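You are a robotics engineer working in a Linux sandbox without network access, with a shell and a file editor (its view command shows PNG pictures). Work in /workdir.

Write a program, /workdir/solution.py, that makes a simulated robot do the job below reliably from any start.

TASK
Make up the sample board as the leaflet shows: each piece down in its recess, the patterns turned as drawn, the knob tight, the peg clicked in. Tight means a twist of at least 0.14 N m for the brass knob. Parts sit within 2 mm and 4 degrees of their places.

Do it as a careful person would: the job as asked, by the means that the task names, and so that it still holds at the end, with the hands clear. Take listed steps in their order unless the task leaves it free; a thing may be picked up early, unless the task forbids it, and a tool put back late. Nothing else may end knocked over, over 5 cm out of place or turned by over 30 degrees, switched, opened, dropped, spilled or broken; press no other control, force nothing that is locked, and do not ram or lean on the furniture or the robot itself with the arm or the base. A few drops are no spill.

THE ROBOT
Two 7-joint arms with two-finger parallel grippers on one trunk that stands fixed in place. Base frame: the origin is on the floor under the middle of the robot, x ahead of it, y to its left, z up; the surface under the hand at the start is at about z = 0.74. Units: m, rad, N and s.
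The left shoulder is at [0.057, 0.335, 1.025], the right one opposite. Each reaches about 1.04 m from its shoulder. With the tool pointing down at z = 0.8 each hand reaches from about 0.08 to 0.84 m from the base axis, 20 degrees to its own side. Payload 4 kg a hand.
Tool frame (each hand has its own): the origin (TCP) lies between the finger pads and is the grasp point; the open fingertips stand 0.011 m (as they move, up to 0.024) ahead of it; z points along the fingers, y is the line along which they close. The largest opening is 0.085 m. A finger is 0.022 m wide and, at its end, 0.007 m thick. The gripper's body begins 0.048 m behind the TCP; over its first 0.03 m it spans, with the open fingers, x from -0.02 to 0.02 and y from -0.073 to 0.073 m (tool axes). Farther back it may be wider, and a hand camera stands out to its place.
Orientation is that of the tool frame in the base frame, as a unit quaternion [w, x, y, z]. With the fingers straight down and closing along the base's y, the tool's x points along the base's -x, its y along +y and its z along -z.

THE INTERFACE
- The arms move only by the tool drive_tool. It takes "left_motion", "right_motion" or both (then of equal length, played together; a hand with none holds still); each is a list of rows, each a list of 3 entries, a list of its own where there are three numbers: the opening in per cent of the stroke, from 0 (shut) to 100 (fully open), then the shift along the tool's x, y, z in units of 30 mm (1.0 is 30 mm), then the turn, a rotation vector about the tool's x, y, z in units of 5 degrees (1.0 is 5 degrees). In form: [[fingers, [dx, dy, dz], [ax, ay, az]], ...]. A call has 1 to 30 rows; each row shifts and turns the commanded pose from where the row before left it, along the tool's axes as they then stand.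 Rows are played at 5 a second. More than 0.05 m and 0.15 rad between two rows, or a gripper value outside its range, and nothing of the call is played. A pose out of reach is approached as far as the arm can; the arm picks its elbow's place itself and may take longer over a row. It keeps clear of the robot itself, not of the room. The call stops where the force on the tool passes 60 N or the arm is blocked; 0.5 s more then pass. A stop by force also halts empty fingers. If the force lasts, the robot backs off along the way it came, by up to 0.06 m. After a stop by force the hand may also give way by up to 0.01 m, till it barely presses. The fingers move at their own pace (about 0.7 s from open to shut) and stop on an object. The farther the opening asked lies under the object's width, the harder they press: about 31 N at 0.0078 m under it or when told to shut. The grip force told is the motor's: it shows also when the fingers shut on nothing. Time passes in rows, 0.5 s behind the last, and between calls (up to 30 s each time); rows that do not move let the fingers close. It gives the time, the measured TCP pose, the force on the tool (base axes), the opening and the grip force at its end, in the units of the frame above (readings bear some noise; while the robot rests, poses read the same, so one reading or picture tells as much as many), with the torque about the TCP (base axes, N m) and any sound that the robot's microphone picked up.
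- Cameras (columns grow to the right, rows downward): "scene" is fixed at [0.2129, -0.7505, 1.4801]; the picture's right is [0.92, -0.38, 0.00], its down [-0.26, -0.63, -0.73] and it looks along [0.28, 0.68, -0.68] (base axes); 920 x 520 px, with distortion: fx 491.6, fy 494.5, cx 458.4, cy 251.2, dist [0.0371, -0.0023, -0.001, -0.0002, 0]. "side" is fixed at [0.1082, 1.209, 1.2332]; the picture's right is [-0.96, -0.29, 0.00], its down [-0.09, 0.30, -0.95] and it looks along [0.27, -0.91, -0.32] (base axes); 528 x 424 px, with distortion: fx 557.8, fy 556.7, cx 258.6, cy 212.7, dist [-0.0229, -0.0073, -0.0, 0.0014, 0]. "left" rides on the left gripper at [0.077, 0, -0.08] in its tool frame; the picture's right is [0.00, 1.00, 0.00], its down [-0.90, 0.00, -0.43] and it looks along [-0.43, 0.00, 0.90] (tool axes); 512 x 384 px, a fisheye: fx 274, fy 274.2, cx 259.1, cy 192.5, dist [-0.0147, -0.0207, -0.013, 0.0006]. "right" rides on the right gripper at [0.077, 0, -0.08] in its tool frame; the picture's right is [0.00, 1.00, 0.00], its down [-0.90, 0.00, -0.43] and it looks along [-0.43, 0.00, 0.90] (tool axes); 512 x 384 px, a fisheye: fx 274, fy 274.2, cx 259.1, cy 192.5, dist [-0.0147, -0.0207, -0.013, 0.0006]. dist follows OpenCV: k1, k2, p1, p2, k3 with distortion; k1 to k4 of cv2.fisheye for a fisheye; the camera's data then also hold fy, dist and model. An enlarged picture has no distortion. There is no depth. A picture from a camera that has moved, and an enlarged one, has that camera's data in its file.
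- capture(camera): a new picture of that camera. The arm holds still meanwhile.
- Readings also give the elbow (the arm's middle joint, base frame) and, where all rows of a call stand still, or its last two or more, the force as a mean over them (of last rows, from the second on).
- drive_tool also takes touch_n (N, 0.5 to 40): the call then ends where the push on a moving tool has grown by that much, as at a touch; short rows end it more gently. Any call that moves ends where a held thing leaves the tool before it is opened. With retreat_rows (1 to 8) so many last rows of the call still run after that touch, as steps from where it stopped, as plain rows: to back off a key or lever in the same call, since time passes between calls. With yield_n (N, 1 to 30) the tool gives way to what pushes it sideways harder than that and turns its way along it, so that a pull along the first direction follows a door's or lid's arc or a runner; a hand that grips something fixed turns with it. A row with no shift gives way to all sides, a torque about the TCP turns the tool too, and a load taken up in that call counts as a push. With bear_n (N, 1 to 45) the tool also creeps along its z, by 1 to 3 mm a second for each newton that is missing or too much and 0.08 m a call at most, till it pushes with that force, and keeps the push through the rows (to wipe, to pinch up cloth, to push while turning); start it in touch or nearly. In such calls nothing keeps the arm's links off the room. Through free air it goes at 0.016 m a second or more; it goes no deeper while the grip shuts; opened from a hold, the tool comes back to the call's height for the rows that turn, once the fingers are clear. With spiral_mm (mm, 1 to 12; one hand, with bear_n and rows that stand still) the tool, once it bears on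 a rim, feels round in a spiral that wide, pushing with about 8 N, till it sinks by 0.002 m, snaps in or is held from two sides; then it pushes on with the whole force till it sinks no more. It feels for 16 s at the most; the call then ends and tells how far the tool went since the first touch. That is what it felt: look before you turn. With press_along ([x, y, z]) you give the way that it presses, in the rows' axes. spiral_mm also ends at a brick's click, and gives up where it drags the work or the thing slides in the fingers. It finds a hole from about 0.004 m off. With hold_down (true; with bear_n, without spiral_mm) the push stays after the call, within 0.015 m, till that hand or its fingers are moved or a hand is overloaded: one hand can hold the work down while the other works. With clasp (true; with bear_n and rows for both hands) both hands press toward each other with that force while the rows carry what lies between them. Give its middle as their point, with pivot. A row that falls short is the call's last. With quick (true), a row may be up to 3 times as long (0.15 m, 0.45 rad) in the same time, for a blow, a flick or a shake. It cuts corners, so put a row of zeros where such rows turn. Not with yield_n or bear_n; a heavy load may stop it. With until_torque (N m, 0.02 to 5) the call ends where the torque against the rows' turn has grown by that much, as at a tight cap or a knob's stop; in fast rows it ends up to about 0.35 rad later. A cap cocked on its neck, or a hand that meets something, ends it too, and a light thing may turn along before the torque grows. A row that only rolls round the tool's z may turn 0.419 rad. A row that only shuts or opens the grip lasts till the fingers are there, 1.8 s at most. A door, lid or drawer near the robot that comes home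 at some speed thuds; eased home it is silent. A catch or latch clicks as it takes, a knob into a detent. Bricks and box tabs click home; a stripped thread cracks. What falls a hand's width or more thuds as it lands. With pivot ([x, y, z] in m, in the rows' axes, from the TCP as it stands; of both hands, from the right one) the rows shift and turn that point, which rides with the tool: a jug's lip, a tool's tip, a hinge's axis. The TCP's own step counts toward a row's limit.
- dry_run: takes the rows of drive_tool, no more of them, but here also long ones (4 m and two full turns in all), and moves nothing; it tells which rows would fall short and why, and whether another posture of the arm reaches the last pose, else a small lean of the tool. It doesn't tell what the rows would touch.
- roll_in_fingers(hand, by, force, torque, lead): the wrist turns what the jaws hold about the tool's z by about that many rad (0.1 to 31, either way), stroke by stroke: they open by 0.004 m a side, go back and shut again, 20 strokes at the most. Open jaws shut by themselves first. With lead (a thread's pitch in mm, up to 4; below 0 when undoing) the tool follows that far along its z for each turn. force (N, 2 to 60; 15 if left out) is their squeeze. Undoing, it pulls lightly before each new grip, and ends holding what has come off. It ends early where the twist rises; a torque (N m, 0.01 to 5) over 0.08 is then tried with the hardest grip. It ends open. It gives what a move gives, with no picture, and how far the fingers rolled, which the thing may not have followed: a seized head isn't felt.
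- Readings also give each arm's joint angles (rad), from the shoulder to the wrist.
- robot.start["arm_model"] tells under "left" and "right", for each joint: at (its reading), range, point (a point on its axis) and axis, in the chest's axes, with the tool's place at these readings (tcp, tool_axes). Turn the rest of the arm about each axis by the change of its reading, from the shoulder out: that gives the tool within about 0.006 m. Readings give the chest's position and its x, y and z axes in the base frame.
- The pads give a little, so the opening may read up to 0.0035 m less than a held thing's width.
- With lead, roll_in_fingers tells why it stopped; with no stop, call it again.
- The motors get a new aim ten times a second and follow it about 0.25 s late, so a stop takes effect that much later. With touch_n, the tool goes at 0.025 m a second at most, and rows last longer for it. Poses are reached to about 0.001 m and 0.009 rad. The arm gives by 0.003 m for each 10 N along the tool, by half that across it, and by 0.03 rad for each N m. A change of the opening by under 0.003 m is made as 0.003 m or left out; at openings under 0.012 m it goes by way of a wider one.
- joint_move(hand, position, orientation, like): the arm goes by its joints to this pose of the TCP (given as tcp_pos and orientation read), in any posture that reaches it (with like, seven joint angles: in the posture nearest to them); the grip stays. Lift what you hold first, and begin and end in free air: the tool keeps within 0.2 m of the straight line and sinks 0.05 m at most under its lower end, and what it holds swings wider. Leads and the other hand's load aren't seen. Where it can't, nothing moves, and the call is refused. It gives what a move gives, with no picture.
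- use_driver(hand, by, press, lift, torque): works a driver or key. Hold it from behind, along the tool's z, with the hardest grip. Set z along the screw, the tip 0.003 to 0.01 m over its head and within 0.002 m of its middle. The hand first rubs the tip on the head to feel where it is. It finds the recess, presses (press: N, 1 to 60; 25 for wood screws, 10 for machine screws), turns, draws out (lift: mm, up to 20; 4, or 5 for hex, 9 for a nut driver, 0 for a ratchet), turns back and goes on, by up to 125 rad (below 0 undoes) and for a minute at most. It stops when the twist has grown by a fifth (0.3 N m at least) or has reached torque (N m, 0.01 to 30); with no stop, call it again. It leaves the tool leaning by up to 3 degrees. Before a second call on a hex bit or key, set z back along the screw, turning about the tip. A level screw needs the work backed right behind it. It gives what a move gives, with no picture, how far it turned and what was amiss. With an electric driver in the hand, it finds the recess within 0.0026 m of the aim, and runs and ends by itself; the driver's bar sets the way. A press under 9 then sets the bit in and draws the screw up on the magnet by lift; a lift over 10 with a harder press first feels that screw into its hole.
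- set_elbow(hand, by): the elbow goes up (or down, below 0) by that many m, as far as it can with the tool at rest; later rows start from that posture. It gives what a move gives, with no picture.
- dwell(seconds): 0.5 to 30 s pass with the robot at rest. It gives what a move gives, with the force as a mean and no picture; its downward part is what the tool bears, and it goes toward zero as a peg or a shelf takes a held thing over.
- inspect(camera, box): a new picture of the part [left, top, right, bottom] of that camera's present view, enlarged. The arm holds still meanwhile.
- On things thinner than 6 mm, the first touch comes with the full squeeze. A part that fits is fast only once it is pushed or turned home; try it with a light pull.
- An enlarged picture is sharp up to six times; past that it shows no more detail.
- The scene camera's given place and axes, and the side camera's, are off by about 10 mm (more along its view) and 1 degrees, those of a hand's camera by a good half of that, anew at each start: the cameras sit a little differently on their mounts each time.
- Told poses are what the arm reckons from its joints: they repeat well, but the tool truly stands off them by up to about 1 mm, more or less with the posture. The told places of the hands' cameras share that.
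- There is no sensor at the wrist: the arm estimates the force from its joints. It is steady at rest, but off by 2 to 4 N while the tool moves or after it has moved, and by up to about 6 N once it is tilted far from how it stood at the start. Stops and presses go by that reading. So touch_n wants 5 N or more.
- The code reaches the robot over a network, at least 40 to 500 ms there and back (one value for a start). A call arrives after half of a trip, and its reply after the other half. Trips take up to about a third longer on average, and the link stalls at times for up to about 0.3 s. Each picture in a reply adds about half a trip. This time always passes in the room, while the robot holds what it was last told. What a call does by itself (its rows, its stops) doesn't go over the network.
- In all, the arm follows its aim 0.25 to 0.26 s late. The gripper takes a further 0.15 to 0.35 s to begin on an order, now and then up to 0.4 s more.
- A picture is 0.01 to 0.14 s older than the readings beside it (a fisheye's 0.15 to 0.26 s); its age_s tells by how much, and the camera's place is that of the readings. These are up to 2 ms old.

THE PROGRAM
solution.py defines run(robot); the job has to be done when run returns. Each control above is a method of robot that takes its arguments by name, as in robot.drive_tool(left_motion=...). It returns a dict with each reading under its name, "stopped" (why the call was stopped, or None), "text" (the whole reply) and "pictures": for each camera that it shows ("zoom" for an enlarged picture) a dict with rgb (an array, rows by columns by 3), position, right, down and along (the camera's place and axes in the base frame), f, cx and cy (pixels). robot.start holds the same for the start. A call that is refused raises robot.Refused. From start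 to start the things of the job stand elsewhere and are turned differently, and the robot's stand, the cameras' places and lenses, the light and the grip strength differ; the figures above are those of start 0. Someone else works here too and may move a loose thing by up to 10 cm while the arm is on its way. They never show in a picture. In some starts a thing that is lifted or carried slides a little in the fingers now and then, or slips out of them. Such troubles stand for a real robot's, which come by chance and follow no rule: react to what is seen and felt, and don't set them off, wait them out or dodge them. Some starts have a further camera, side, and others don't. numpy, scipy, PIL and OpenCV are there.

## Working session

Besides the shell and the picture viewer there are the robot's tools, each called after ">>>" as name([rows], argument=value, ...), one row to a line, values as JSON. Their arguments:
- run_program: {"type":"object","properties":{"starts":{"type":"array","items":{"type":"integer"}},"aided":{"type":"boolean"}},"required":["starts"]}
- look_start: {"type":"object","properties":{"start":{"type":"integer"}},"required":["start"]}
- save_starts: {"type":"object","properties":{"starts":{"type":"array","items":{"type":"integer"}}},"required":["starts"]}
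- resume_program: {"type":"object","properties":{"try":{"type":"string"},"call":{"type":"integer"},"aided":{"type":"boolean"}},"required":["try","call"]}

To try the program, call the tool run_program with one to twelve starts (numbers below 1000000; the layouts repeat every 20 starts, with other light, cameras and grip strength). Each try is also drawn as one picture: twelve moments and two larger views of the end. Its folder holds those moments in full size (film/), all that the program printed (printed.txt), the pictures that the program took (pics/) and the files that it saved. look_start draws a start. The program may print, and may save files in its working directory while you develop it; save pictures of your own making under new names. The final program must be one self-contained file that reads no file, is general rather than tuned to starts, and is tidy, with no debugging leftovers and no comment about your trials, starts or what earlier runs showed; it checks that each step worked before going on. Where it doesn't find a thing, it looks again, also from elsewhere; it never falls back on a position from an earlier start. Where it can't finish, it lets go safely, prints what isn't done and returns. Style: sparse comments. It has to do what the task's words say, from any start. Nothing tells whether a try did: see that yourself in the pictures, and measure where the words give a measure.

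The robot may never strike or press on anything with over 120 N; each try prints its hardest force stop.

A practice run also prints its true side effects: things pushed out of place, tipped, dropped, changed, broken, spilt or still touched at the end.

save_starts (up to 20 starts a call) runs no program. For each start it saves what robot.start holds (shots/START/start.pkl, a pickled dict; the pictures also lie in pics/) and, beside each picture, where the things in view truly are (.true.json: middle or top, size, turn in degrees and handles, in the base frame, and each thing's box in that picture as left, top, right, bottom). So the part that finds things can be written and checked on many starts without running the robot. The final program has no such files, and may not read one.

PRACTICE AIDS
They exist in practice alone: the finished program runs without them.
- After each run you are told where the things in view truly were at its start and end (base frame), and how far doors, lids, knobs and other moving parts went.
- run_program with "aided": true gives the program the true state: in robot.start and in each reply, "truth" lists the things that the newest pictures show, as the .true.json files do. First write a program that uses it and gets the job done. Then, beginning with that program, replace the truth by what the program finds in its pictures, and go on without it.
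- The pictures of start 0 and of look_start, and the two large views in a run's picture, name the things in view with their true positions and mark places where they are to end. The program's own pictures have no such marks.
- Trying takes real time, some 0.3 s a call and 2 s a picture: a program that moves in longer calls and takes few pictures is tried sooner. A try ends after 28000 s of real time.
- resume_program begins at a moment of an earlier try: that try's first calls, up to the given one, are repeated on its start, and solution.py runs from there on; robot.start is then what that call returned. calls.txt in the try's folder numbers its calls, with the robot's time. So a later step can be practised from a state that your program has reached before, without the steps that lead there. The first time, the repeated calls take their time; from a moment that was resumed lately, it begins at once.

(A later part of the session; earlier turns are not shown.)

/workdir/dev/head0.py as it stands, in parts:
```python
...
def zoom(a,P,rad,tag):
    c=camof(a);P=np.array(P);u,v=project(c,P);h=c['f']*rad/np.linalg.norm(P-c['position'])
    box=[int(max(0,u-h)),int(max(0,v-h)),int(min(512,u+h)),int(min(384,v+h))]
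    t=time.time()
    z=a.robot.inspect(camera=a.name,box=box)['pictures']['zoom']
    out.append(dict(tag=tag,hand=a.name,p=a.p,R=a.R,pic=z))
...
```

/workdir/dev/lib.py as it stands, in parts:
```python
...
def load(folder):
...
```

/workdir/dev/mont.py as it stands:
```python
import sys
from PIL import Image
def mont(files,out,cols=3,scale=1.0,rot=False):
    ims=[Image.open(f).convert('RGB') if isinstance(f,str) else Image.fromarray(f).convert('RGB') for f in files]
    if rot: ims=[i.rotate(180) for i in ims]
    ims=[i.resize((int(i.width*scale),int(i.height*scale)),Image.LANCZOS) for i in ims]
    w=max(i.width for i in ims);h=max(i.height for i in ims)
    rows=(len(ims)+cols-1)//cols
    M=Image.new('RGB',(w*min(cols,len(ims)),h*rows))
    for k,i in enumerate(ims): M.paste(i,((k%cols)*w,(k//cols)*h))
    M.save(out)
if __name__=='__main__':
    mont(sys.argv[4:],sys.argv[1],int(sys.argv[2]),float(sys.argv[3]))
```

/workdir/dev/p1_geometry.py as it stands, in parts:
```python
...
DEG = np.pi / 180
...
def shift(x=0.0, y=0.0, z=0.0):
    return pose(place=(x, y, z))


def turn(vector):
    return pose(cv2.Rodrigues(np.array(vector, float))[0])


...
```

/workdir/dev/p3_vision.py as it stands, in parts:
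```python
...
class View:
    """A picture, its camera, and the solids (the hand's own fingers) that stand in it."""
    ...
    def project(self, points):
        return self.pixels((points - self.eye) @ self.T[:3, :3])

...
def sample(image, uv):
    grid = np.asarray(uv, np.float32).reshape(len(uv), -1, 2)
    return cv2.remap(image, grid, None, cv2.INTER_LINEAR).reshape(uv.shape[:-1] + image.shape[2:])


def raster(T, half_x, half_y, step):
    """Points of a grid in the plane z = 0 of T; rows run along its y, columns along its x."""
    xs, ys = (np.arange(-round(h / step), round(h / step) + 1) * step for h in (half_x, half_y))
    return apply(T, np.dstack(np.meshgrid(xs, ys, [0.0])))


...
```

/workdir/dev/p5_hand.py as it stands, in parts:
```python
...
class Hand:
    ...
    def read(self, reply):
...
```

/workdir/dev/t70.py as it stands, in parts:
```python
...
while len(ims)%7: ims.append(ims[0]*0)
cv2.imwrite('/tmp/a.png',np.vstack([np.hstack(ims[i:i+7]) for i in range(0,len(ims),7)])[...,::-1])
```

>>> run_program(starts=[200,201,202,203,204,205,206,207,208,209])

```text
start 200: the program ran to its end; ended at 880 s after 390 calls; force stops 0; side effects: none; picture: runs/029_start200/film.png
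truly, at the start (base frame, m): sample board middle [0.488, -0.01, 0.755], turned -90.0 degrees; white tile middle [0.327, 0.384, 0.753], turned -4.0 degrees; white tile middle [0.368, -0.323, 0.755], turned -90.0 degrees; white tile middle [0.534, 0.296, 0.755], turned 166.0 degrees; white tile middle [0.435, -0.34, 0.755], turned -65.0 degrees; white tile middle [0.451, 0.305, 0.755], turned -169.0 degrees; white tile middle [0.429, -0.453, 0.755], turned 21.0 degrees; white tile middle [0.393, 0.426, 0.755], turned 10.0 degrees; white tile middle [0.502, -0.327, 0.755], turned 85.0 degrees; brass trim middle [0.6, 0.271, 0.755], turned 102.0 degrees; patterned tile middle [0.341, 0.252, 0.755], turned 128.0 degrees; patterned tile middle [0.339, -0.403, 0.755], turned -105.0 degrees; patterned tile middle [0.424, 0.213, 0.755], turned 11.0 degrees; patterned tile middle [0.584, -0.201, 0.755], turned -90.0 degrees; cream paint sample middle [0.498, -0.213, 0.755], turned 125.0 degrees; yellow paint sample middle [0.529, 0.206, 0.755], turned -179.0 degrees
truly, at the end (base frame, m): sample board middle [0.488, -0.01, 0.755], turned -90.0 degrees; white tile middle [0.44, -0.005, 0.76], turned -90.0 degrees; white tile middle [0.44, -0.056, 0.76], turned -90.0 degrees; white tile middle [0.378, 0.095, 0.76], turned 90.0 degrees; white tile middle [0.377, 0.045, 0.76], turned 0.0 degrees; white tile middle [0.44, 0.095, 0.76], turned 180.0 degrees; white tile middle [0.378, -0.005, 0.76], turned 90.0 degrees; white tile middle [0.44, 0.045, 0.76], turned 0.0 degrees; white tile middle [0.377, -0.055, 0.76], turned 90.0 degrees; brass trim middle [0.485, 0.02, 0.76], turned 90.0 degrees; patterned tile middle [0.53, -0.006, 0.76], turned 90.0 degrees; patterned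 tile middle [0.529, -0.055, 0.76], turned -180.0 degrees; patterned tile middle [0.53, 0.094, 0.76], turned 0.0 degrees; patterned tile middle [0.53, 0.044, 0.76], turned -90.0 degrees; cream paint sample middle [0.591, 0.086, 0.76], turned 90.0 degrees; yellow paint sample middle [0.591, 0.02, 0.76], turned 90.0 degrees
The sample board is made up.

start 201: the program ran to its end; ended at 904 s after 420 calls; force stops 0; side effects: none; picture: runs/029_start201/film.png
truly, at the start (base frame, m): sample board middle [0.452, 0.033, 0.755], turned -88.0 degrees; white tile middle [0.335, 0.482, 0.755], turned -28.0 degrees; white tile middle [0.398, -0.214, 0.755], turned -88.0 degrees; white tile middle [0.359, 0.283, 0.755], turned 115.0 degrees; white tile middle [0.535, -0.397, 0.755], turned 92.0 degrees; white tile middle [0.443, 0.353, 0.755], turned -90.0 degrees; white tile middle [0.46, -0.194, 0.755], turned -92.0 degrees; white tile middle [0.559, 0.239, 0.755], turned 144.0 degrees; white tile middle [0.454, -0.364, 0.755], turned -92.0 degrees; brass trim middle [0.604, 0.44, 0.755], turned -66.0 degrees; patterned tile middle [0.414, 0.535, 0.746], turned -179.0 degrees; patterned tile middle [0.38, -0.377, 0.755], turned 97.0 degrees; patterned tile middle [0.443, 0.268, 0.755], turned -90.0 degrees; patterned tile middle [0.457, -0.279, 0.755], turned -92.0 degrees; cream paint sample middle [0.631, -0.398, 0.755], turned 2.0 degrees; yellow paint sample middle [0.334, 0.362, 0.755], turned -41.0 degrees
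truly, at the end (base frame, m): sample board middle [0.452, 0.033, 0.755], turned -88.0 degrees; white tile middle [0.403, 0.087, 0.76], turned -88.0 degrees; white tile middle [0.404, 0.037, 0.76], turned -88.0 degrees; white tile middle [0.339, 0.135, 0.76], turned 2.0 degrees; white tile middle [0.344, -0.015, 0.76], turned -179.0 degrees; white tile middle [0.402, 0.136, 0.76], turned -88.0 degrees; white tile middle [0.406, -0.013, 0.76], turned -89.0 degrees; white tile middle [0.342, 0.036, 0.76], turned 92.0 degrees; white tile middle [0.341, 0.085, 0.76], turned 2.0 degrees; brass trim middle [0.448, 0.064, 0.76], turned -88.0 degrees; patterned tile middle [0.494, 0.04, 0.76], turned 92.0 degrees; patterned tile middle [0.496, -0.011, 0.76], turned -178.0 degrees; patterned tile middle [0.493, 0.089, 0.76], turned -88.0 degrees; patterned tile middle [0.492, 0.139, 0.76], turned 2.0 degrees; cream paint sample middle [0.553, 0.133, 0.76], turned 92.0 degrees; yellow paint sample middle [0.554, 0.066, 0.76], turned -89.0 degrees
Setback: the yellow sample slipped out of the fingers
Setback: the patterned tile slipped out of the fingers
Setback: the patterned tile slipped out of the fingers
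Setback: the knob slipped out of the fingers
The sample board is made up.

start 202: the program ran to its end; ended at 1113 s after 425 calls; force stops 0; side effects: none; picture: runs/029_start202/film.png
truly, at the start (base frame, m): sample board middle [0.467, 0.036, 0.755], turned -92.0 degrees; white tile middle [0.353, 0.451, 0.755], turned 104.0 degrees; white tile middle [0.419, -0.221, 0.755], turned -24.0 degrees; white tile middle [0.33, 0.283, 0.754], turned 125.0 degrees; white tile middle [0.339, -0.383, 0.755], turned 77.0 degrees; white tile middle [0.448, 0.393, 0.755], turned -99.0 degrees; white tile middle [0.501, -0.272, 0.755], turned -119.0 degrees; white tile middle [0.466, 0.48, 0.755], turned -178.0 degrees; white tile middle [0.449, -0.402, 0.755], turned 78.0 degrees; brass trim middle [0.628, 0.424, 0.755], turned -14.0 degrees; patterned tile middle [0.328, 0.375, 0.753], turned -154.0 degrees; patterned tile middle [0.336, -0.253, 0.755], turned 17.0 degrees; patterned tile middle [0.455, 0.262, 0.755], turned 83.0 degrees; patterned tile middle [0.433, -0.29, 0.755], turned -84.0 degrees; cream paint sample middle [0.488, -0.165, 0.755], turned -169.0 degrees; yellow paint sample middle [0.529, 0.278, 0.755], turned -91.0 degrees
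truly, at the end (base frame, m): sample board middle [0.467, 0.036, 0.755], turned -92.0 degrees; white tile middle [0.424, 0.143, 0.76], turned 88.0 degrees; white tile middle [0.419, 0.043, 0.76], turned -2.0 degrees; white tile middle [0.421, 0.093, 0.76], turned 178.0 degrees; white tile middle [0.359, 0.095, 0.76], turned 178.0 degrees; white tile middle [0.361, 0.145, 0.76], turned 178.0 degrees; white tile middle [0.356, -0.004, 0.76], turned -92.0 degrees; white tile middle [0.357, 0.045, 0.76], turned 88.0 degrees; white tile middle [0.418, -0.007, 0.76], turned 88.0 degrees; brass trim middle [0.466, 0.067, 0.76], turned -92.0 degrees; patterned tile middle [0.508, -0.01, 0.76], turned 178.0 degrees; patterned tile middle [0.514, 0.14, 0.76], turned -2.0 degrees; patterned tile middle [0.51, 0.039, 0.76], turned 88.0 degrees; patterned tile middle [0.511, 0.09, 0.76], turned -92.0 degrees; cream paint sample middle [0.574, 0.129, 0.76], turned -92.0 degrees; yellow paint sample middle [0.572, 0.062, 0.76], turned -92.0 degrees
Setback: the white tile slipped out of the fingers
Setback: the white tile has slid too far in the fingers
Setback: the yellow sample slipped out of the fingers
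Setback: the orange sample slipped out of the fingers
The sample board is made up.

start 203: the program ran to its end; ended at 913 s after 411 calls; force stops 0; side effects: none; picture: runs/029_start203/film.png
truly, at the start (base frame, m): sample board middle [0.58, -0.06, 0.755], turned -83.0 degrees; white tile middle [0.44, 0.359, 0.755], turned -37.0 degrees; white tile middle [0.485, -0.523, 0.752], turned 107.0 degrees; white tile middle [0.419, 0.198, 0.753], turned 99.0 degrees; white tile middle [0.42, -0.425, 0.753], turned -134.0 degrees; white tile middle [0.607, 0.234, 0.755], turned 73.0 degrees; white tile middle [0.609, -0.392, 0.755], turned 14.0 degrees; white tile middle [0.552, 0.372, 0.755], turned -38.0 degrees; white tile middle [0.568, -0.511, 0.754], turned -161.0 degrees; brass trim middle [0.693, 0.253, 0.755], turned -90.0 degrees; patterned tile middle [0.701, 0.398, 0.753], turned -64.0 degrees; patterned tile middle [0.515, -0.309, 0.755], turned 79.0 degrees; patterned tile middle [0.543, 0.168, 0.755], turned -90.0 degrees; patterned tile middle [0.543, -0.373, 0.755], turned -90.0 degrees; cream paint sample middle [0.616, -0.317, 0.755], turned -172.0 degrees; yellow paint sample middle [0.648, 0.147, 0.755], turned -90.0 degrees
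truly, at the end (base frame, m): sample board middle [0.58, -0.06, 0.755], turned -83.0 degrees; white tile middle [0.52, 0.038, 0.76], turned -83.0 degrees; white tile middle [0.47, -0.068, 0.76], turned -173.0 degrees; white tile middle [0.531, -0.061, 0.76], turned 97.0 degrees; white tile middle [0.526, -0.012, 0.76], turned 7.0 degrees; white tile middle [0.463, -0.02, 0.76], turned 7.0 degrees; white tile middle [0.476, -0.118, 0.76], turned 7.0 degrees; white tile middle [0.458, 0.031, 0.76], turned -83.0 degrees; white tile middle [0.537, -0.11, 0.76], turned -83.0 degrees; brass trim middle [0.573, -0.031, 0.76], turned -83.0 degrees; patterned tile middle [0.608, 0.049, 0.76], turned 8.0 degrees; patterned tile middle [0.62, -0.05, 0.76], turned 97.0 degrees; patterned tile middle [0.614, -0.001, 0.76], turned -83.0 degrees; patterned tile middle [0.627, -0.1, 0.76], turned -173.0 degrees; cream paint sample middle [0.67, 0.049, 0.76], turned -83.0 degrees; yellow paint sample middle [0.678, -0.018, 0.76], turned -83.0 degrees
The sample board is made up.

start 204: the program ran to its end; ended at 940 s after 380 calls; force stops 0; side effects: none; picture: runs/029_start204/film.png
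truly, at the start (base frame, m): sample board middle [0.538, 0.04, 0.755], turned -90.0 degrees; white tile middle [0.418, 0.438, 0.755], turned -90.0 degrees; white tile middle [0.395, -0.281, 0.755], turned -5.0 degrees; white tile middle [0.573, 0.338, 0.755], turned -165.0 degrees; white tile middle [0.599, -0.385, 0.755], turned 15.0 degrees; white tile middle [0.504, 0.393, 0.755], turned -162.0 degrees; white tile middle [0.505, -0.152, 0.755], turned -22.0 degrees; white tile middle [0.396, 0.503, 0.752], turned -169.0 degrees; white tile middle [0.471, -0.358, 0.755], turned -77.0 degrees; brass trim middle [0.643, 0.353, 0.755], turned -90.0 degrees; patterned tile middle [0.382, 0.324, 0.755], turned -18.0 degrees; patterned tile middle [0.384, -0.2, 0.753], turned 154.0 degrees; patterned tile middle [0.587, 0.255, 0.755], turned 123.0 degrees; patterned tile middle [0.518, -0.277, 0.755], turned 20.0 degrees; cream paint sample middle [0.693, -0.378, 0.754], turned 36.0 degrees; yellow paint sample middle [0.65, 0.5, 0.752], turned -11.0 degrees
truly, at the end (base frame, m): sample board middle [0.538, 0.04, 0.755], turned -90.0 degrees; white tile middle [0.428, -0.006, 0.76], turned -180.0 degrees; white tile middle [0.49, 0.095, 0.76], turned 0.0 degrees; white tile middle [0.428, 0.094, 0.76], turned -180.0 degrees; white tile middle [0.491, 0.045, 0.76], turned 90.0 degrees; white tile middle [0.491, 0.145, 0.76], turned 180.0 degrees; white tile middle [0.428, 0.145, 0.76], turned 0.0 degrees; white tile middle [0.428, 0.045, 0.76], turned 90.0 degrees; white tile middle [0.49, -0.006, 0.76], turned 0.0 degrees; brass trim middle [0.535, 0.07, 0.76], turned -90.0 degrees; patterned tile middle [0.58, 0.145, 0.76], turned 0.0 degrees; patterned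 tile middle [0.581, 0.095, 0.76], turned -90.0 degrees; patterned tile middle [0.58, 0.045, 0.76], turned 90.0 degrees; patterned tile middle [0.58, -0.005, 0.76], turned 180.0 degrees; cream paint sample middle [0.641, 0.137, 0.76], turned -90.0 degrees; yellow paint sample middle [0.641, 0.07, 0.76], turned -90.0 degrees
Setback: the cream sample has slid too far in the fingers
The sample board is made up.

start 205: the program ran to its end; ended at 871 s after 393 calls; force stops 0; side effects: none; picture: runs/029_start205/film.png
truly, at the start (base frame, m): sample board middle [0.488, -0.06, 0.755], turned -90.0 degrees; white tile middle [0.332, 0.37, 0.752], turned 175.0 degrees; white tile middle [0.369, -0.385, 0.755], turned -89.0 degrees; white tile middle [0.384, 0.129, 0.755], turned 89.0 degrees; white tile middle [0.507, -0.513, 0.755], turned -6.0 degrees; white tile middle [0.527, 0.193, 0.755], turned 30.0 degrees; white tile middle [0.402, -0.281, 0.755], turned 40.0 degrees; white tile middle [0.466, 0.382, 0.755], turned -22.0 degrees; white tile middle [0.382, -0.519, 0.755], turned 55.0 degrees; brass trim middle [0.591, 0.301, 0.755], turned 98.0 degrees; patterned tile middle [0.353, 0.26, 0.755], turned 91.0 degrees; patterned tile middle [0.321, -0.26, 0.754], turned 20.0 degrees; patterned tile middle [0.457, 0.178, 0.755], turned -90.0 degrees; patterned tile middle [0.444, -0.383, 0.755], turned -89.0 degrees; cream paint sample middle [0.517, -0.297, 0.755], turned -89.0 degrees; yellow paint sample middle [0.614, 0.153, 0.755], turned -51.0 degrees
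truly, at the end (base frame, m): sample board middle [0.488, -0.06, 0.755], turned -90.0 degrees; white tile middle [0.44, -0.005, 0.76], turned 90.0 degrees; white tile middle [0.44, -0.055, 0.76], turned 0.0 degrees; white tile middle [0.44, 0.045, 0.76], turned 90.0 degrees; white tile middle [0.379, -0.055, 0.76], turned 90.0 degrees; white tile middle [0.378, 0.045, 0.76], turned 0.0 degrees; white tile middle [0.379, -0.105, 0.76], turned 90.0 degrees; white tile middle [0.379, -0.006, 0.76], turned -90.0 degrees; white tile middle [0.441, -0.105, 0.76], turned 90.0 degrees; brass trim middle [0.485, -0.031, 0.76], turned 90.0 degrees; patterned tile middle [0.53, -0.056, 0.76], turned 90.0 degrees; patterned tile middle [0.53, -0.105, 0.76], turned 180.0 degrees; patterned tile middle [0.53, -0.005, 0.76], turned -90.0 degrees; patterned tile middle [0.53, 0.045, 0.76], turned 0.0 degrees; cream paint sample middle [0.592, 0.036, 0.76], turned -90.0 degrees; yellow paint sample middle [0.591, -0.031, 0.76], turned -90.0 degrees
Setback: the yellow sample slipped out of the fingers
The sample board is made up.

start 206: the program ran to its end; ended at 891 s after 406 calls; force stops 0; side effects: none; picture: runs/029_start206/film.png
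truly, at the start (base frame, m): sample board middle [0.488, 0.023, 0.755], turned -90.0 degrees; white tile middle [0.312, 0.42, 0.752], turned -59.0 degrees; white tile middle [0.347, -0.303, 0.755], turned -88.0 degrees; white tile middle [0.329, 0.228, 0.755], turned -172.0 degrees; white tile middle [0.316, -0.418, 0.755], turned -131.0 degrees; white tile middle [0.443, 0.353, 0.755], turned -90.0 degrees; white tile middle [0.419, -0.216, 0.755], turned -88.0 degrees; white tile middle [0.443, 0.438, 0.755], turned -90.0 degrees; white tile middle [0.491, -0.398, 0.755], turned -36.0 degrees; brass trim middle [0.639, 0.385, 0.753], turned -110.0 degrees; patterned tile middle [0.368, 0.353, 0.755], turned -90.0 degrees; patterned tile middle [0.35, -0.234, 0.755], turned -121.0 degrees; patterned tile middle [0.443, 0.268, 0.755], turned -90.0 degrees; patterned tile middle [0.422, -0.301, 0.755], turned -88.0 degrees; cream paint sample middle [0.494, -0.214, 0.755], turned -88.0 degrees; yellow paint sample middle [0.515, 0.304, 0.755], turned -153.0 degrees
truly, at the end (base frame, m): sample board middle [0.488, 0.023, 0.755], turned -90.0 degrees; white tile middle [0.378, 0.128, 0.76], turned 179.0 degrees; white tile middle [0.378, 0.028, 0.76], turned -90.0 degrees; white tile middle [0.44, 0.078, 0.76], turned 180.0 degrees; white tile middle [0.44, 0.028, 0.76], turned 0.0 degrees; white tile middle [0.44, 0.128, 0.76], turned -90.0 degrees; white tile middle [0.44, -0.022, 0.76], turned -90.0 degrees; white tile middle [0.378, 0.078, 0.76], turned 180.0 degrees; white tile middle [0.378, -0.022, 0.76], turned 0.0 degrees; brass trim middle [0.485, 0.053, 0.76], turned -91.0 degrees; patterned tile middle [0.529, -0.023, 0.76], turned 180.0 degrees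; patterned tile middle [0.53, 0.128, 0.76], turned 0.0 degrees; patterned tile middle [0.53, 0.078, 0.76], turned -90.0 degrees; patterned tile middle [0.529, 0.027, 0.76], turned 90.0 degrees; cream paint sample middle [0.591, 0.119, 0.76], turned -91.0 degrees; yellow paint sample middle [0.591, 0.053, 0.76], turned -90.0 degrees
Setback: the trim slipped out of the fingers
Setback: the yellow sample slipped out of the fingers
Setback: the orange sample slipped out of the fingers
The sample board is made up.

start 207: the program ran to its end; ended at 944 s after 414 calls; force stops 0; side effects: none; picture: runs/029_start207/film.png
truly, at the start (base frame, m): sample board middle [0.538, -0.06, 0.755], turned -90.0 degrees; white tile middle [0.406, 0.344, 0.755], turned 99.0 degrees; white tile middle [0.384, -0.39, 0.755], turned -5.0 degrees; white tile middle [0.413, 0.126, 0.755], turned -78.0 degrees; white tile middle [0.429, -0.481, 0.755], turned -66.0 degrees; white tile middle [0.493, 0.253, 0.755], turned -90.0 degrees; white tile middle [0.51, -0.303, 0.755], turned 1.0 degrees; white tile middle [0.491, 0.364, 0.755], turned 73.0 degrees; white tile middle [0.55, -0.523, 0.751], turned 85.0 degrees; brass trim middle [0.643, 0.253, 0.755], turned -90.0 degrees; patterned tile middle [0.392, 0.231, 0.755], turned -107.0 degrees; patterned tile middle [0.418, -0.32, 0.755], turned -14.0 degrees; patterned tile middle [0.511, 0.123, 0.755], turned -83.0 degrees; patterned tile middle [0.521, -0.394, 0.755], turned -109.0 degrees; cream paint sample middle [0.68, -0.403, 0.754], turned -99.0 degrees; yellow paint sample middle [0.576, 0.199, 0.755], turned 0.0 degrees
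truly, at the end (base frame, m): sample board middle [0.538, -0.06, 0.755], turned -90.0 degrees; white tile middle [0.49, -0.055, 0.76], turned 90.0 degrees; white tile middle [0.49, -0.106, 0.76], turned 0.0 degrees; white tile middle [0.428, 0.045, 0.76], turned -90.0 degrees; white tile middle [0.428, -0.056, 0.76], turned 0.0 degrees; white tile middle [0.49, 0.044, 0.76], turned -90.0 degrees; white tile middle [0.428, -0.106, 0.76], turned 0.0 degrees; white tile middle [0.49, -0.006, 0.76], turned 90.0 degrees; white tile middle [0.428, -0.005, 0.76], turned 180.0 degrees; brass trim middle [0.535, -0.031, 0.76], turned -90.0 degrees; patterned tile middle [0.58, -0.056, 0.76], turned 90.0 degrees; patterned tile middle [0.58, 0.044, 0.76], turned 0.0 degrees; patterned tile middle [0.58, -0.006, 0.76], turned -90.0 degrees; patterned tile middle [0.58, -0.105, 0.76], turned 180.0 degrees; cream paint sample middle [0.641, 0.036, 0.76], turned -91.0 degrees; yellow paint sample middle [0.641, -0.03, 0.76], turned -90.0 degrees
Setback: the white tile is no longer where it was
The sample board is made up.

start 208: the program ran to its end; ended at 921 s after 409 calls; force stops 0; side effects: none; picture: runs/029_start208/film.png
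truly, at the start (base frame, m): sample board middle [0.435, -0.015, 0.755], turned -88.0 degrees; white tile middle [0.318, 0.388, 0.755], turned -90.0 degrees; white tile middle [0.271, -0.359, 0.755], turned -77.0 degrees; white tile middle [0.291, 0.453, 0.752], turned -21.0 degrees; white tile middle [0.289, -0.457, 0.755], turned -114.0 degrees; white tile middle [0.393, 0.303, 0.755], turned -90.0 degrees; white tile middle [0.364, -0.262, 0.755], turned 3.0 degrees; white tile middle [0.292, 0.182, 0.755], turned 50.0 degrees; white tile middle [0.387, -0.431, 0.755], turned -87.0 degrees; brass trim middle [0.543, 0.303, 0.755], turned -90.0 degrees; patterned tile middle [0.318, 0.303, 0.755], turned -90.0 degrees; patterned tile middle [0.298, -0.28, 0.755], turned -13.0 degrees; patterned tile middle [0.393, 0.218, 0.755], turned -90.0 degrees; patterned tile middle [0.383, -0.346, 0.755], turned -87.0 degrees; cream paint sample middle [0.546, -0.231, 0.755], turned 37.0 degrees; yellow paint sample middle [0.458, 0.184, 0.755], turned 94.0 degrees
truly, at the end (base frame, m): sample board middle [0.435, -0.015, 0.755], turned -88.0 degrees; white tile middle [0.385, 0.038, 0.76], turned -88.0 degrees; white tile middle [0.387, -0.012, 0.76], turned 2.0 degrees; white tile middle [0.383, 0.087, 0.76], turned -88.0 degrees; white tile middle [0.327, -0.064, 0.76], turned 2.0 degrees; white tile middle [0.323, 0.035, 0.76], turned -177.0 degrees; white tile middle [0.389, -0.062, 0.76], turned 3.0 degrees; white tile middle [0.321, 0.085, 0.76], turned 2.0 degrees; white tile middle [0.326, -0.015, 0.76], turned 2.0 degrees; brass trim middle [0.431, 0.015, 0.76], turned -88.0 degrees; patterned tile middle [0.48, -0.059, 0.76], turned -178.0 degrees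; patterned tile middle [0.478, -0.008, 0.76], turned 92.0 degrees; patterned tile middle [0.475, 0.042, 0.76], turned -88.0 degrees; patterned tile middle [0.473, 0.091, 0.76], turned 3.0 degrees; cream paint sample middle [0.534, 0.086, 0.76], turned 92.0 degrees; yellow paint sample middle [0.537, 0.02, 0.76], turned 93.0 degrees
Setback: the fingers did not get hold of the white tile
The sample board is made up.

start 209: the program ran to its end; ended at 890 s after 427 calls; force stops 0; side effects: none; picture: runs/029_start209/film.png
truly, at the start (base frame, m): sample board middle [0.538, -0.06, 0.755], turned -90.0 degrees; white tile middle [0.412, 0.383, 0.755], turned -162.0 degrees; white tile middle [0.682, -0.39, 0.754], turned -24.0 degrees; white tile middle [0.385, 0.141, 0.755], turned 138.0 degrees; white tile middle [0.365, -0.471, 0.752], turned -124.0 degrees; white tile middle [0.504, 0.241, 0.755], turned 86.0 degrees; white tile middle [0.496, -0.311, 0.755], turned -14.0 degrees; white tile middle [0.502, 0.339, 0.755], turned -77.0 degrees; white tile middle [0.601, -0.472, 0.755], turned -36.0 degrees; brass trim middle [0.646, 0.389, 0.754], turned 78.0 degrees; patterned tile middle [0.603, 0.163, 0.755], turned 148.0 degrees; patterned tile middle [0.589, -0.241, 0.755], turned -92.0 degrees; patterned tile middle [0.476, 0.17, 0.755], turned -93.0 degrees; patterned tile middle [0.451, -0.474, 0.755], turned 180.0 degrees; cream paint sample middle [0.603, -0.329, 0.755], turned -57.0 degrees; yellow paint sample middle [0.67, 0.238, 0.754], turned 30.0 degrees
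truly, at the end (base frame, m): sample board middle [0.538, -0.06, 0.755], turned -90.0 degrees; white tile middle [0.49, 0.045, 0.76], turned 180.0 degrees; white tile middle [0.491, -0.055, 0.76], turned -90.0 degrees; white tile middle [0.428, -0.056, 0.76], turned 90.0 degrees; white tile middle [0.489, -0.005, 0.76], turned 0.0 degrees; white tile middle [0.428, -0.005, 0.76], turned 90.0 degrees; white tile middle [0.49, -0.105, 0.76], turned 0.0 degrees; white tile middle [0.428, 0.044, 0.76], turned -90.0 degrees; white tile middle [0.428, -0.106, 0.76], turned 0.0 degrees; brass trim middle [0.536, -0.03, 0.76], turned 90.0 degrees; patterned tile middle [0.58, -0.055, 0.76], turned 90.0 degrees; patterned tile middle [0.58, 0.045, 0.76], turned 0.0 degrees; patterned tile middle [0.58, -0.005, 0.76], turned -90.0 degrees; patterned tile middle [0.58, -0.106, 0.76], turned 180.0 degrees; cream paint sample middle [0.641, 0.036, 0.76], turned -90.0 degrees; yellow paint sample middle [0.642, -0.03, 0.76], turned 90.0 degrees
Setback: the white tile is no longer where it was
Setback: the orange sample has slid too far in the fingers
Setback: the fingers did not get hold of the marble sample
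Setback: the marble sample needs another hold
The sample board is made up.
```

```bash
cd /workdir/dev && export OMP_NUM_THREADS=1 OPENBLAS_NUM_THREADS=1 && ls ../runs/029_start200 ../runs/029_start200/film && tail -22 ../runs/029_start200/calls.txt | cut -c1-260; grep roll ../runs/029_start200/calls.txt | cut -c1-300; cat > t75.py <<'EOF'
exec(open('lib.py').read())
B={200:(.488,-.01,-90),201:(.452,.033,-88),202:(.467,.036,-92),203:(.58,-.06,-83),204:(.538,.04,-90),205:(.488,-.06,-90),206:(.488,.023,-90),207:(.538,-.06,-90),208:(.435,-.015,-88),209:(.538,-.06,-90)}
ims=[]
for s,(x,y,a) in B.items():
    f=sorted(glob.glob(f'/workdir/runs/029_start{s}/pics/*zoom.png'),key=lambda f:int(f.split('/')[-1].split('_')[0]))[-1]
    c=json.load(open(f[:-3]+'json'));c['rgb']=cv2.imread(f)[...,::-1].copy();v=View(c)
    im=sample(v.rgb,v.project(raster(shift(x,y,.765)@turn(a*DEG*Z),.16,.16,.0008)))[::-1].copy()
    cv2.putText(im,str(s),(4,14),0,.5,(255,0,255));ims.append(im)
cv2.imwrite('/tmp/a.png',np.vstack([np.hstack(ims[i:i+5]) for i in (0,5)])[...,::-1])
EOF
python3 t75.py
```

```text
../runs/029_start200:
calls.txt
film
film.png
pics
printed.txt
solution.py

../runs/029_start200/film:
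00_0s.png
01_28s.png
02_54s.png
03_123s.png
04_161s.png
05_208s.png
06_260s.png
07_324s.png
08_400s.png
09_548s.png
10_700s.png
11_880s.png
369 835.8 s inspect
370 837.1 s drive_tool
371 840.2 s drive_tool
372 841.7 s drive_tool
373 843.0 s drive_tool
374 843.2 s inspect
375 845.2 s drive_tool
376 851.9 s drive_tool
377 853.8 s drive_tool
378 855.1 s drive_tool
379 858.7 s drive_tool
380 858.9 s inspect
381 863.5 s drive_tool
382 867.4 s drive_tool
383 867.6 s inspect
384 870.3 s drive_tool
385 870.5 s inspect
386 872.6 s drive_tool
387 872.8 s inspect
388 875.6 s drive_tool
389 875.8 s inspect
390 880.1 s drive_tool
352 700.1 s roll_in_fingers
355 755.0 s roll_in_fingers
358 817.6 s roll_in_fingers
```

View /tmp/a.png

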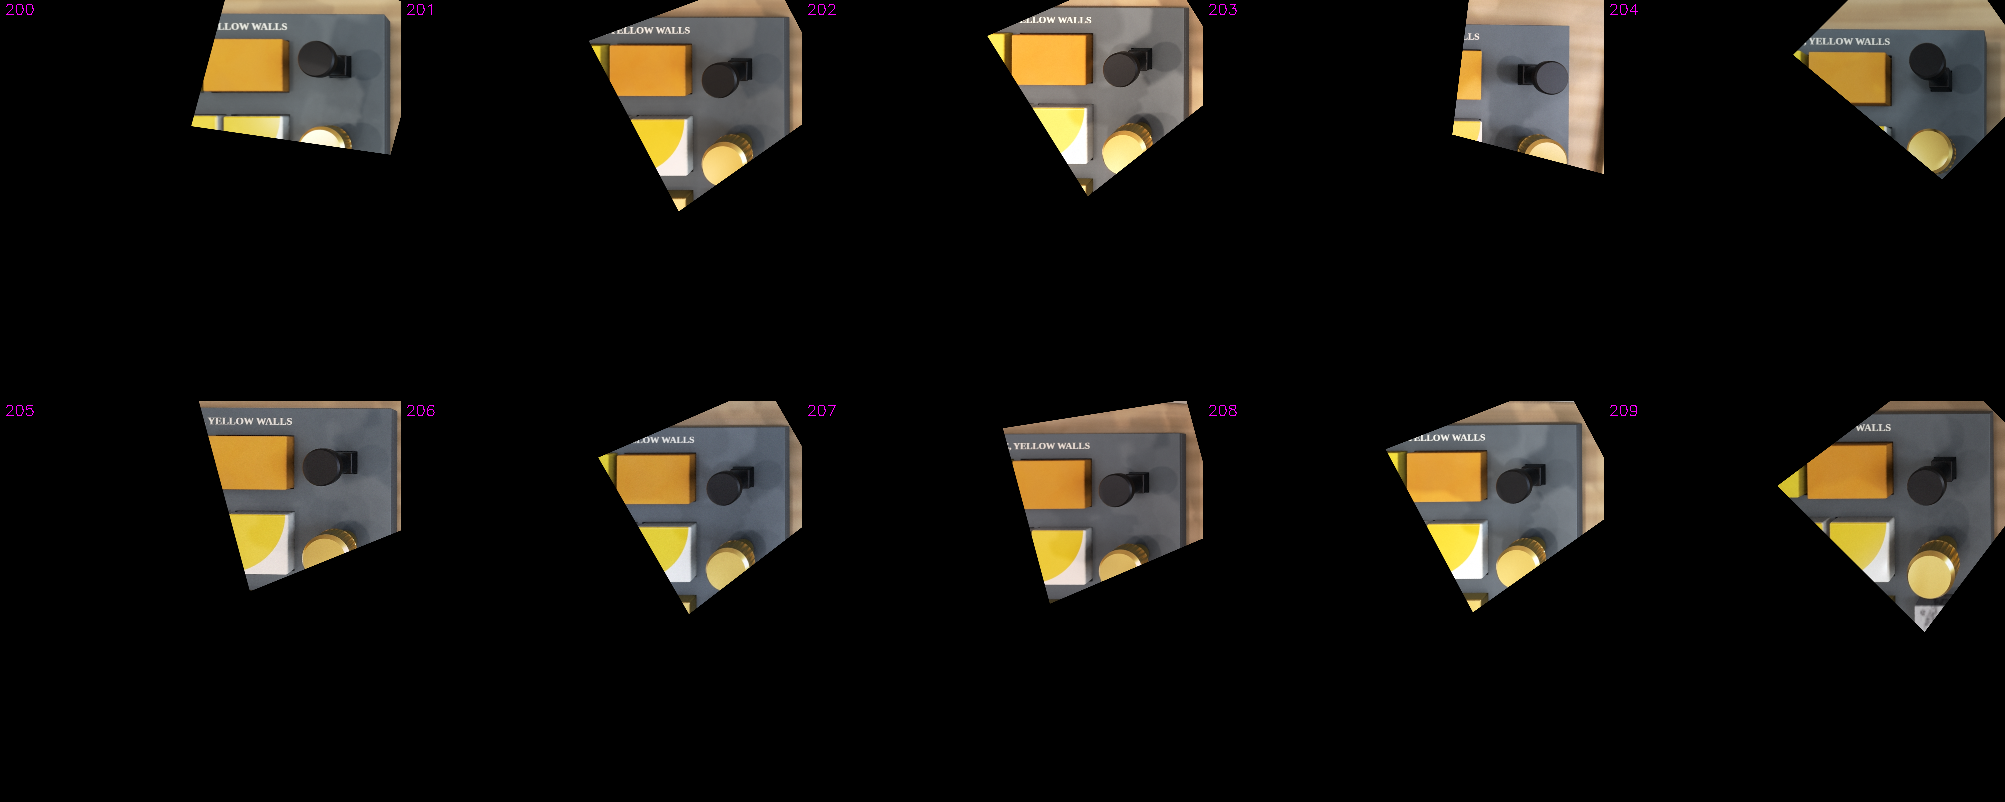

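View /workdir/runs/029_start201/film.png

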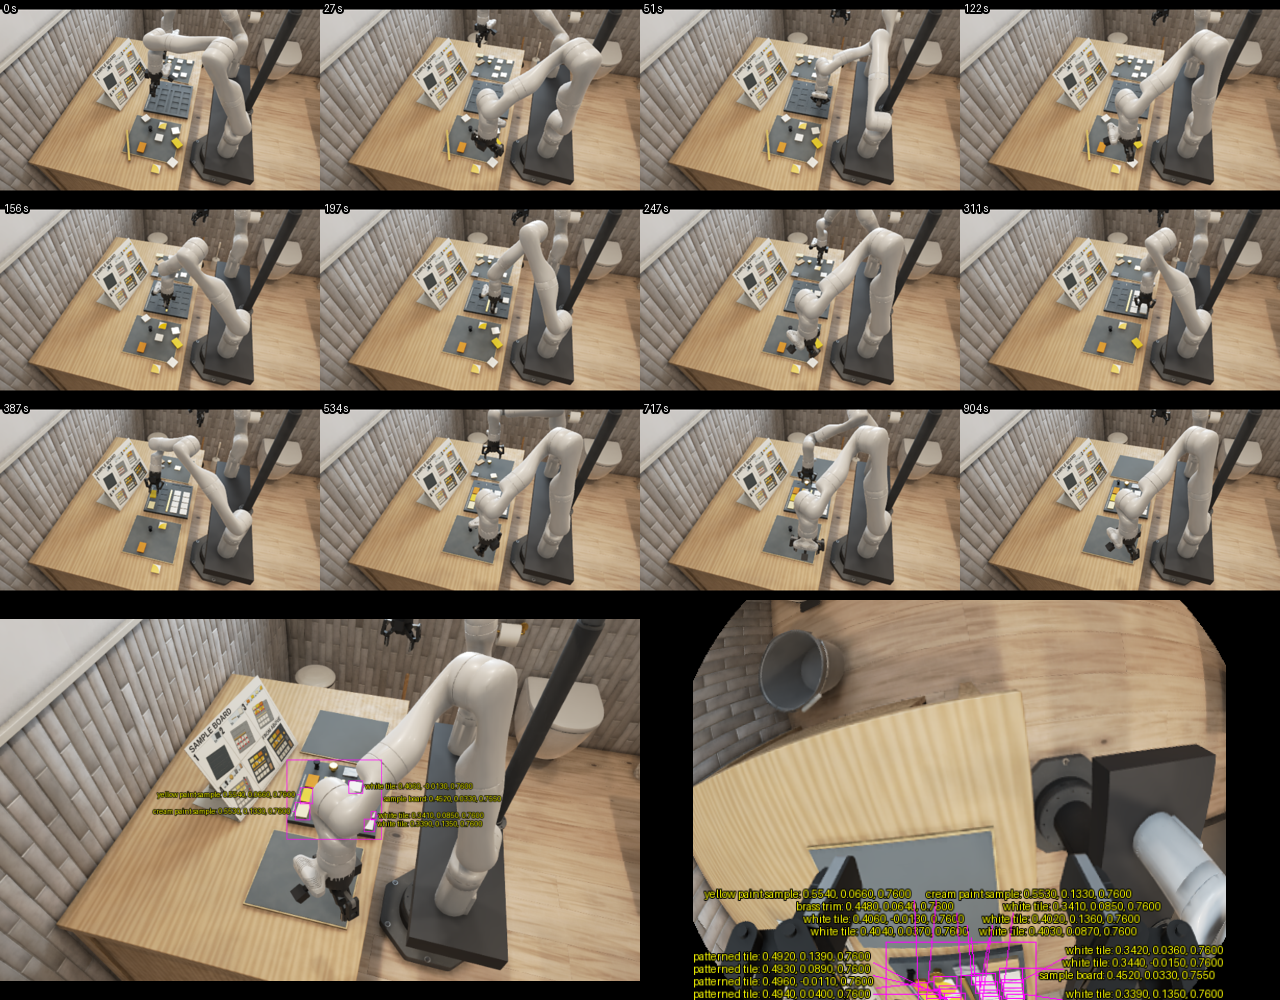

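```bash
cd /workdir/dev && export OMP_NUM_THREADS=1 OPENBLAS_NUM_THREADS=1 && sed -i 's/\[0\]))\[-1\]/[0]))[-5]/' t75.py && python3 t75.py && cmp ../solution.py ../runs/029_start200/solution.py && echo same; cat ../runs/029_start*/printed.txt | sort | uniq -c
```

```text
same
      1 Setback: the cream sample has slid too far in the fingers
      1 Setback: the fingers did not get hold of the marble sample
      1 Setback: the fingers did not get hold of the white tile
      1 Setback: the knob slipped out of the fingers
      1 Setback: the marble sample needs another hold
      1 Setback: the orange sample has slid too far in the fingers
      2 Setback: the orange sample slipped out of the fingers
      2 Setback: the patterned tile slipped out of the fingers
      1 Setback: the trim slipped out of the fingers
      1 Setback: the white tile has slid too far in the fingers
      2 Setback: the white tile is no longer where it was
      1 Setback: the white tile slipped out of the fingers
      4 Setback: the yellow sample slipped out of the fingers
     10 The sample board is made up.
```

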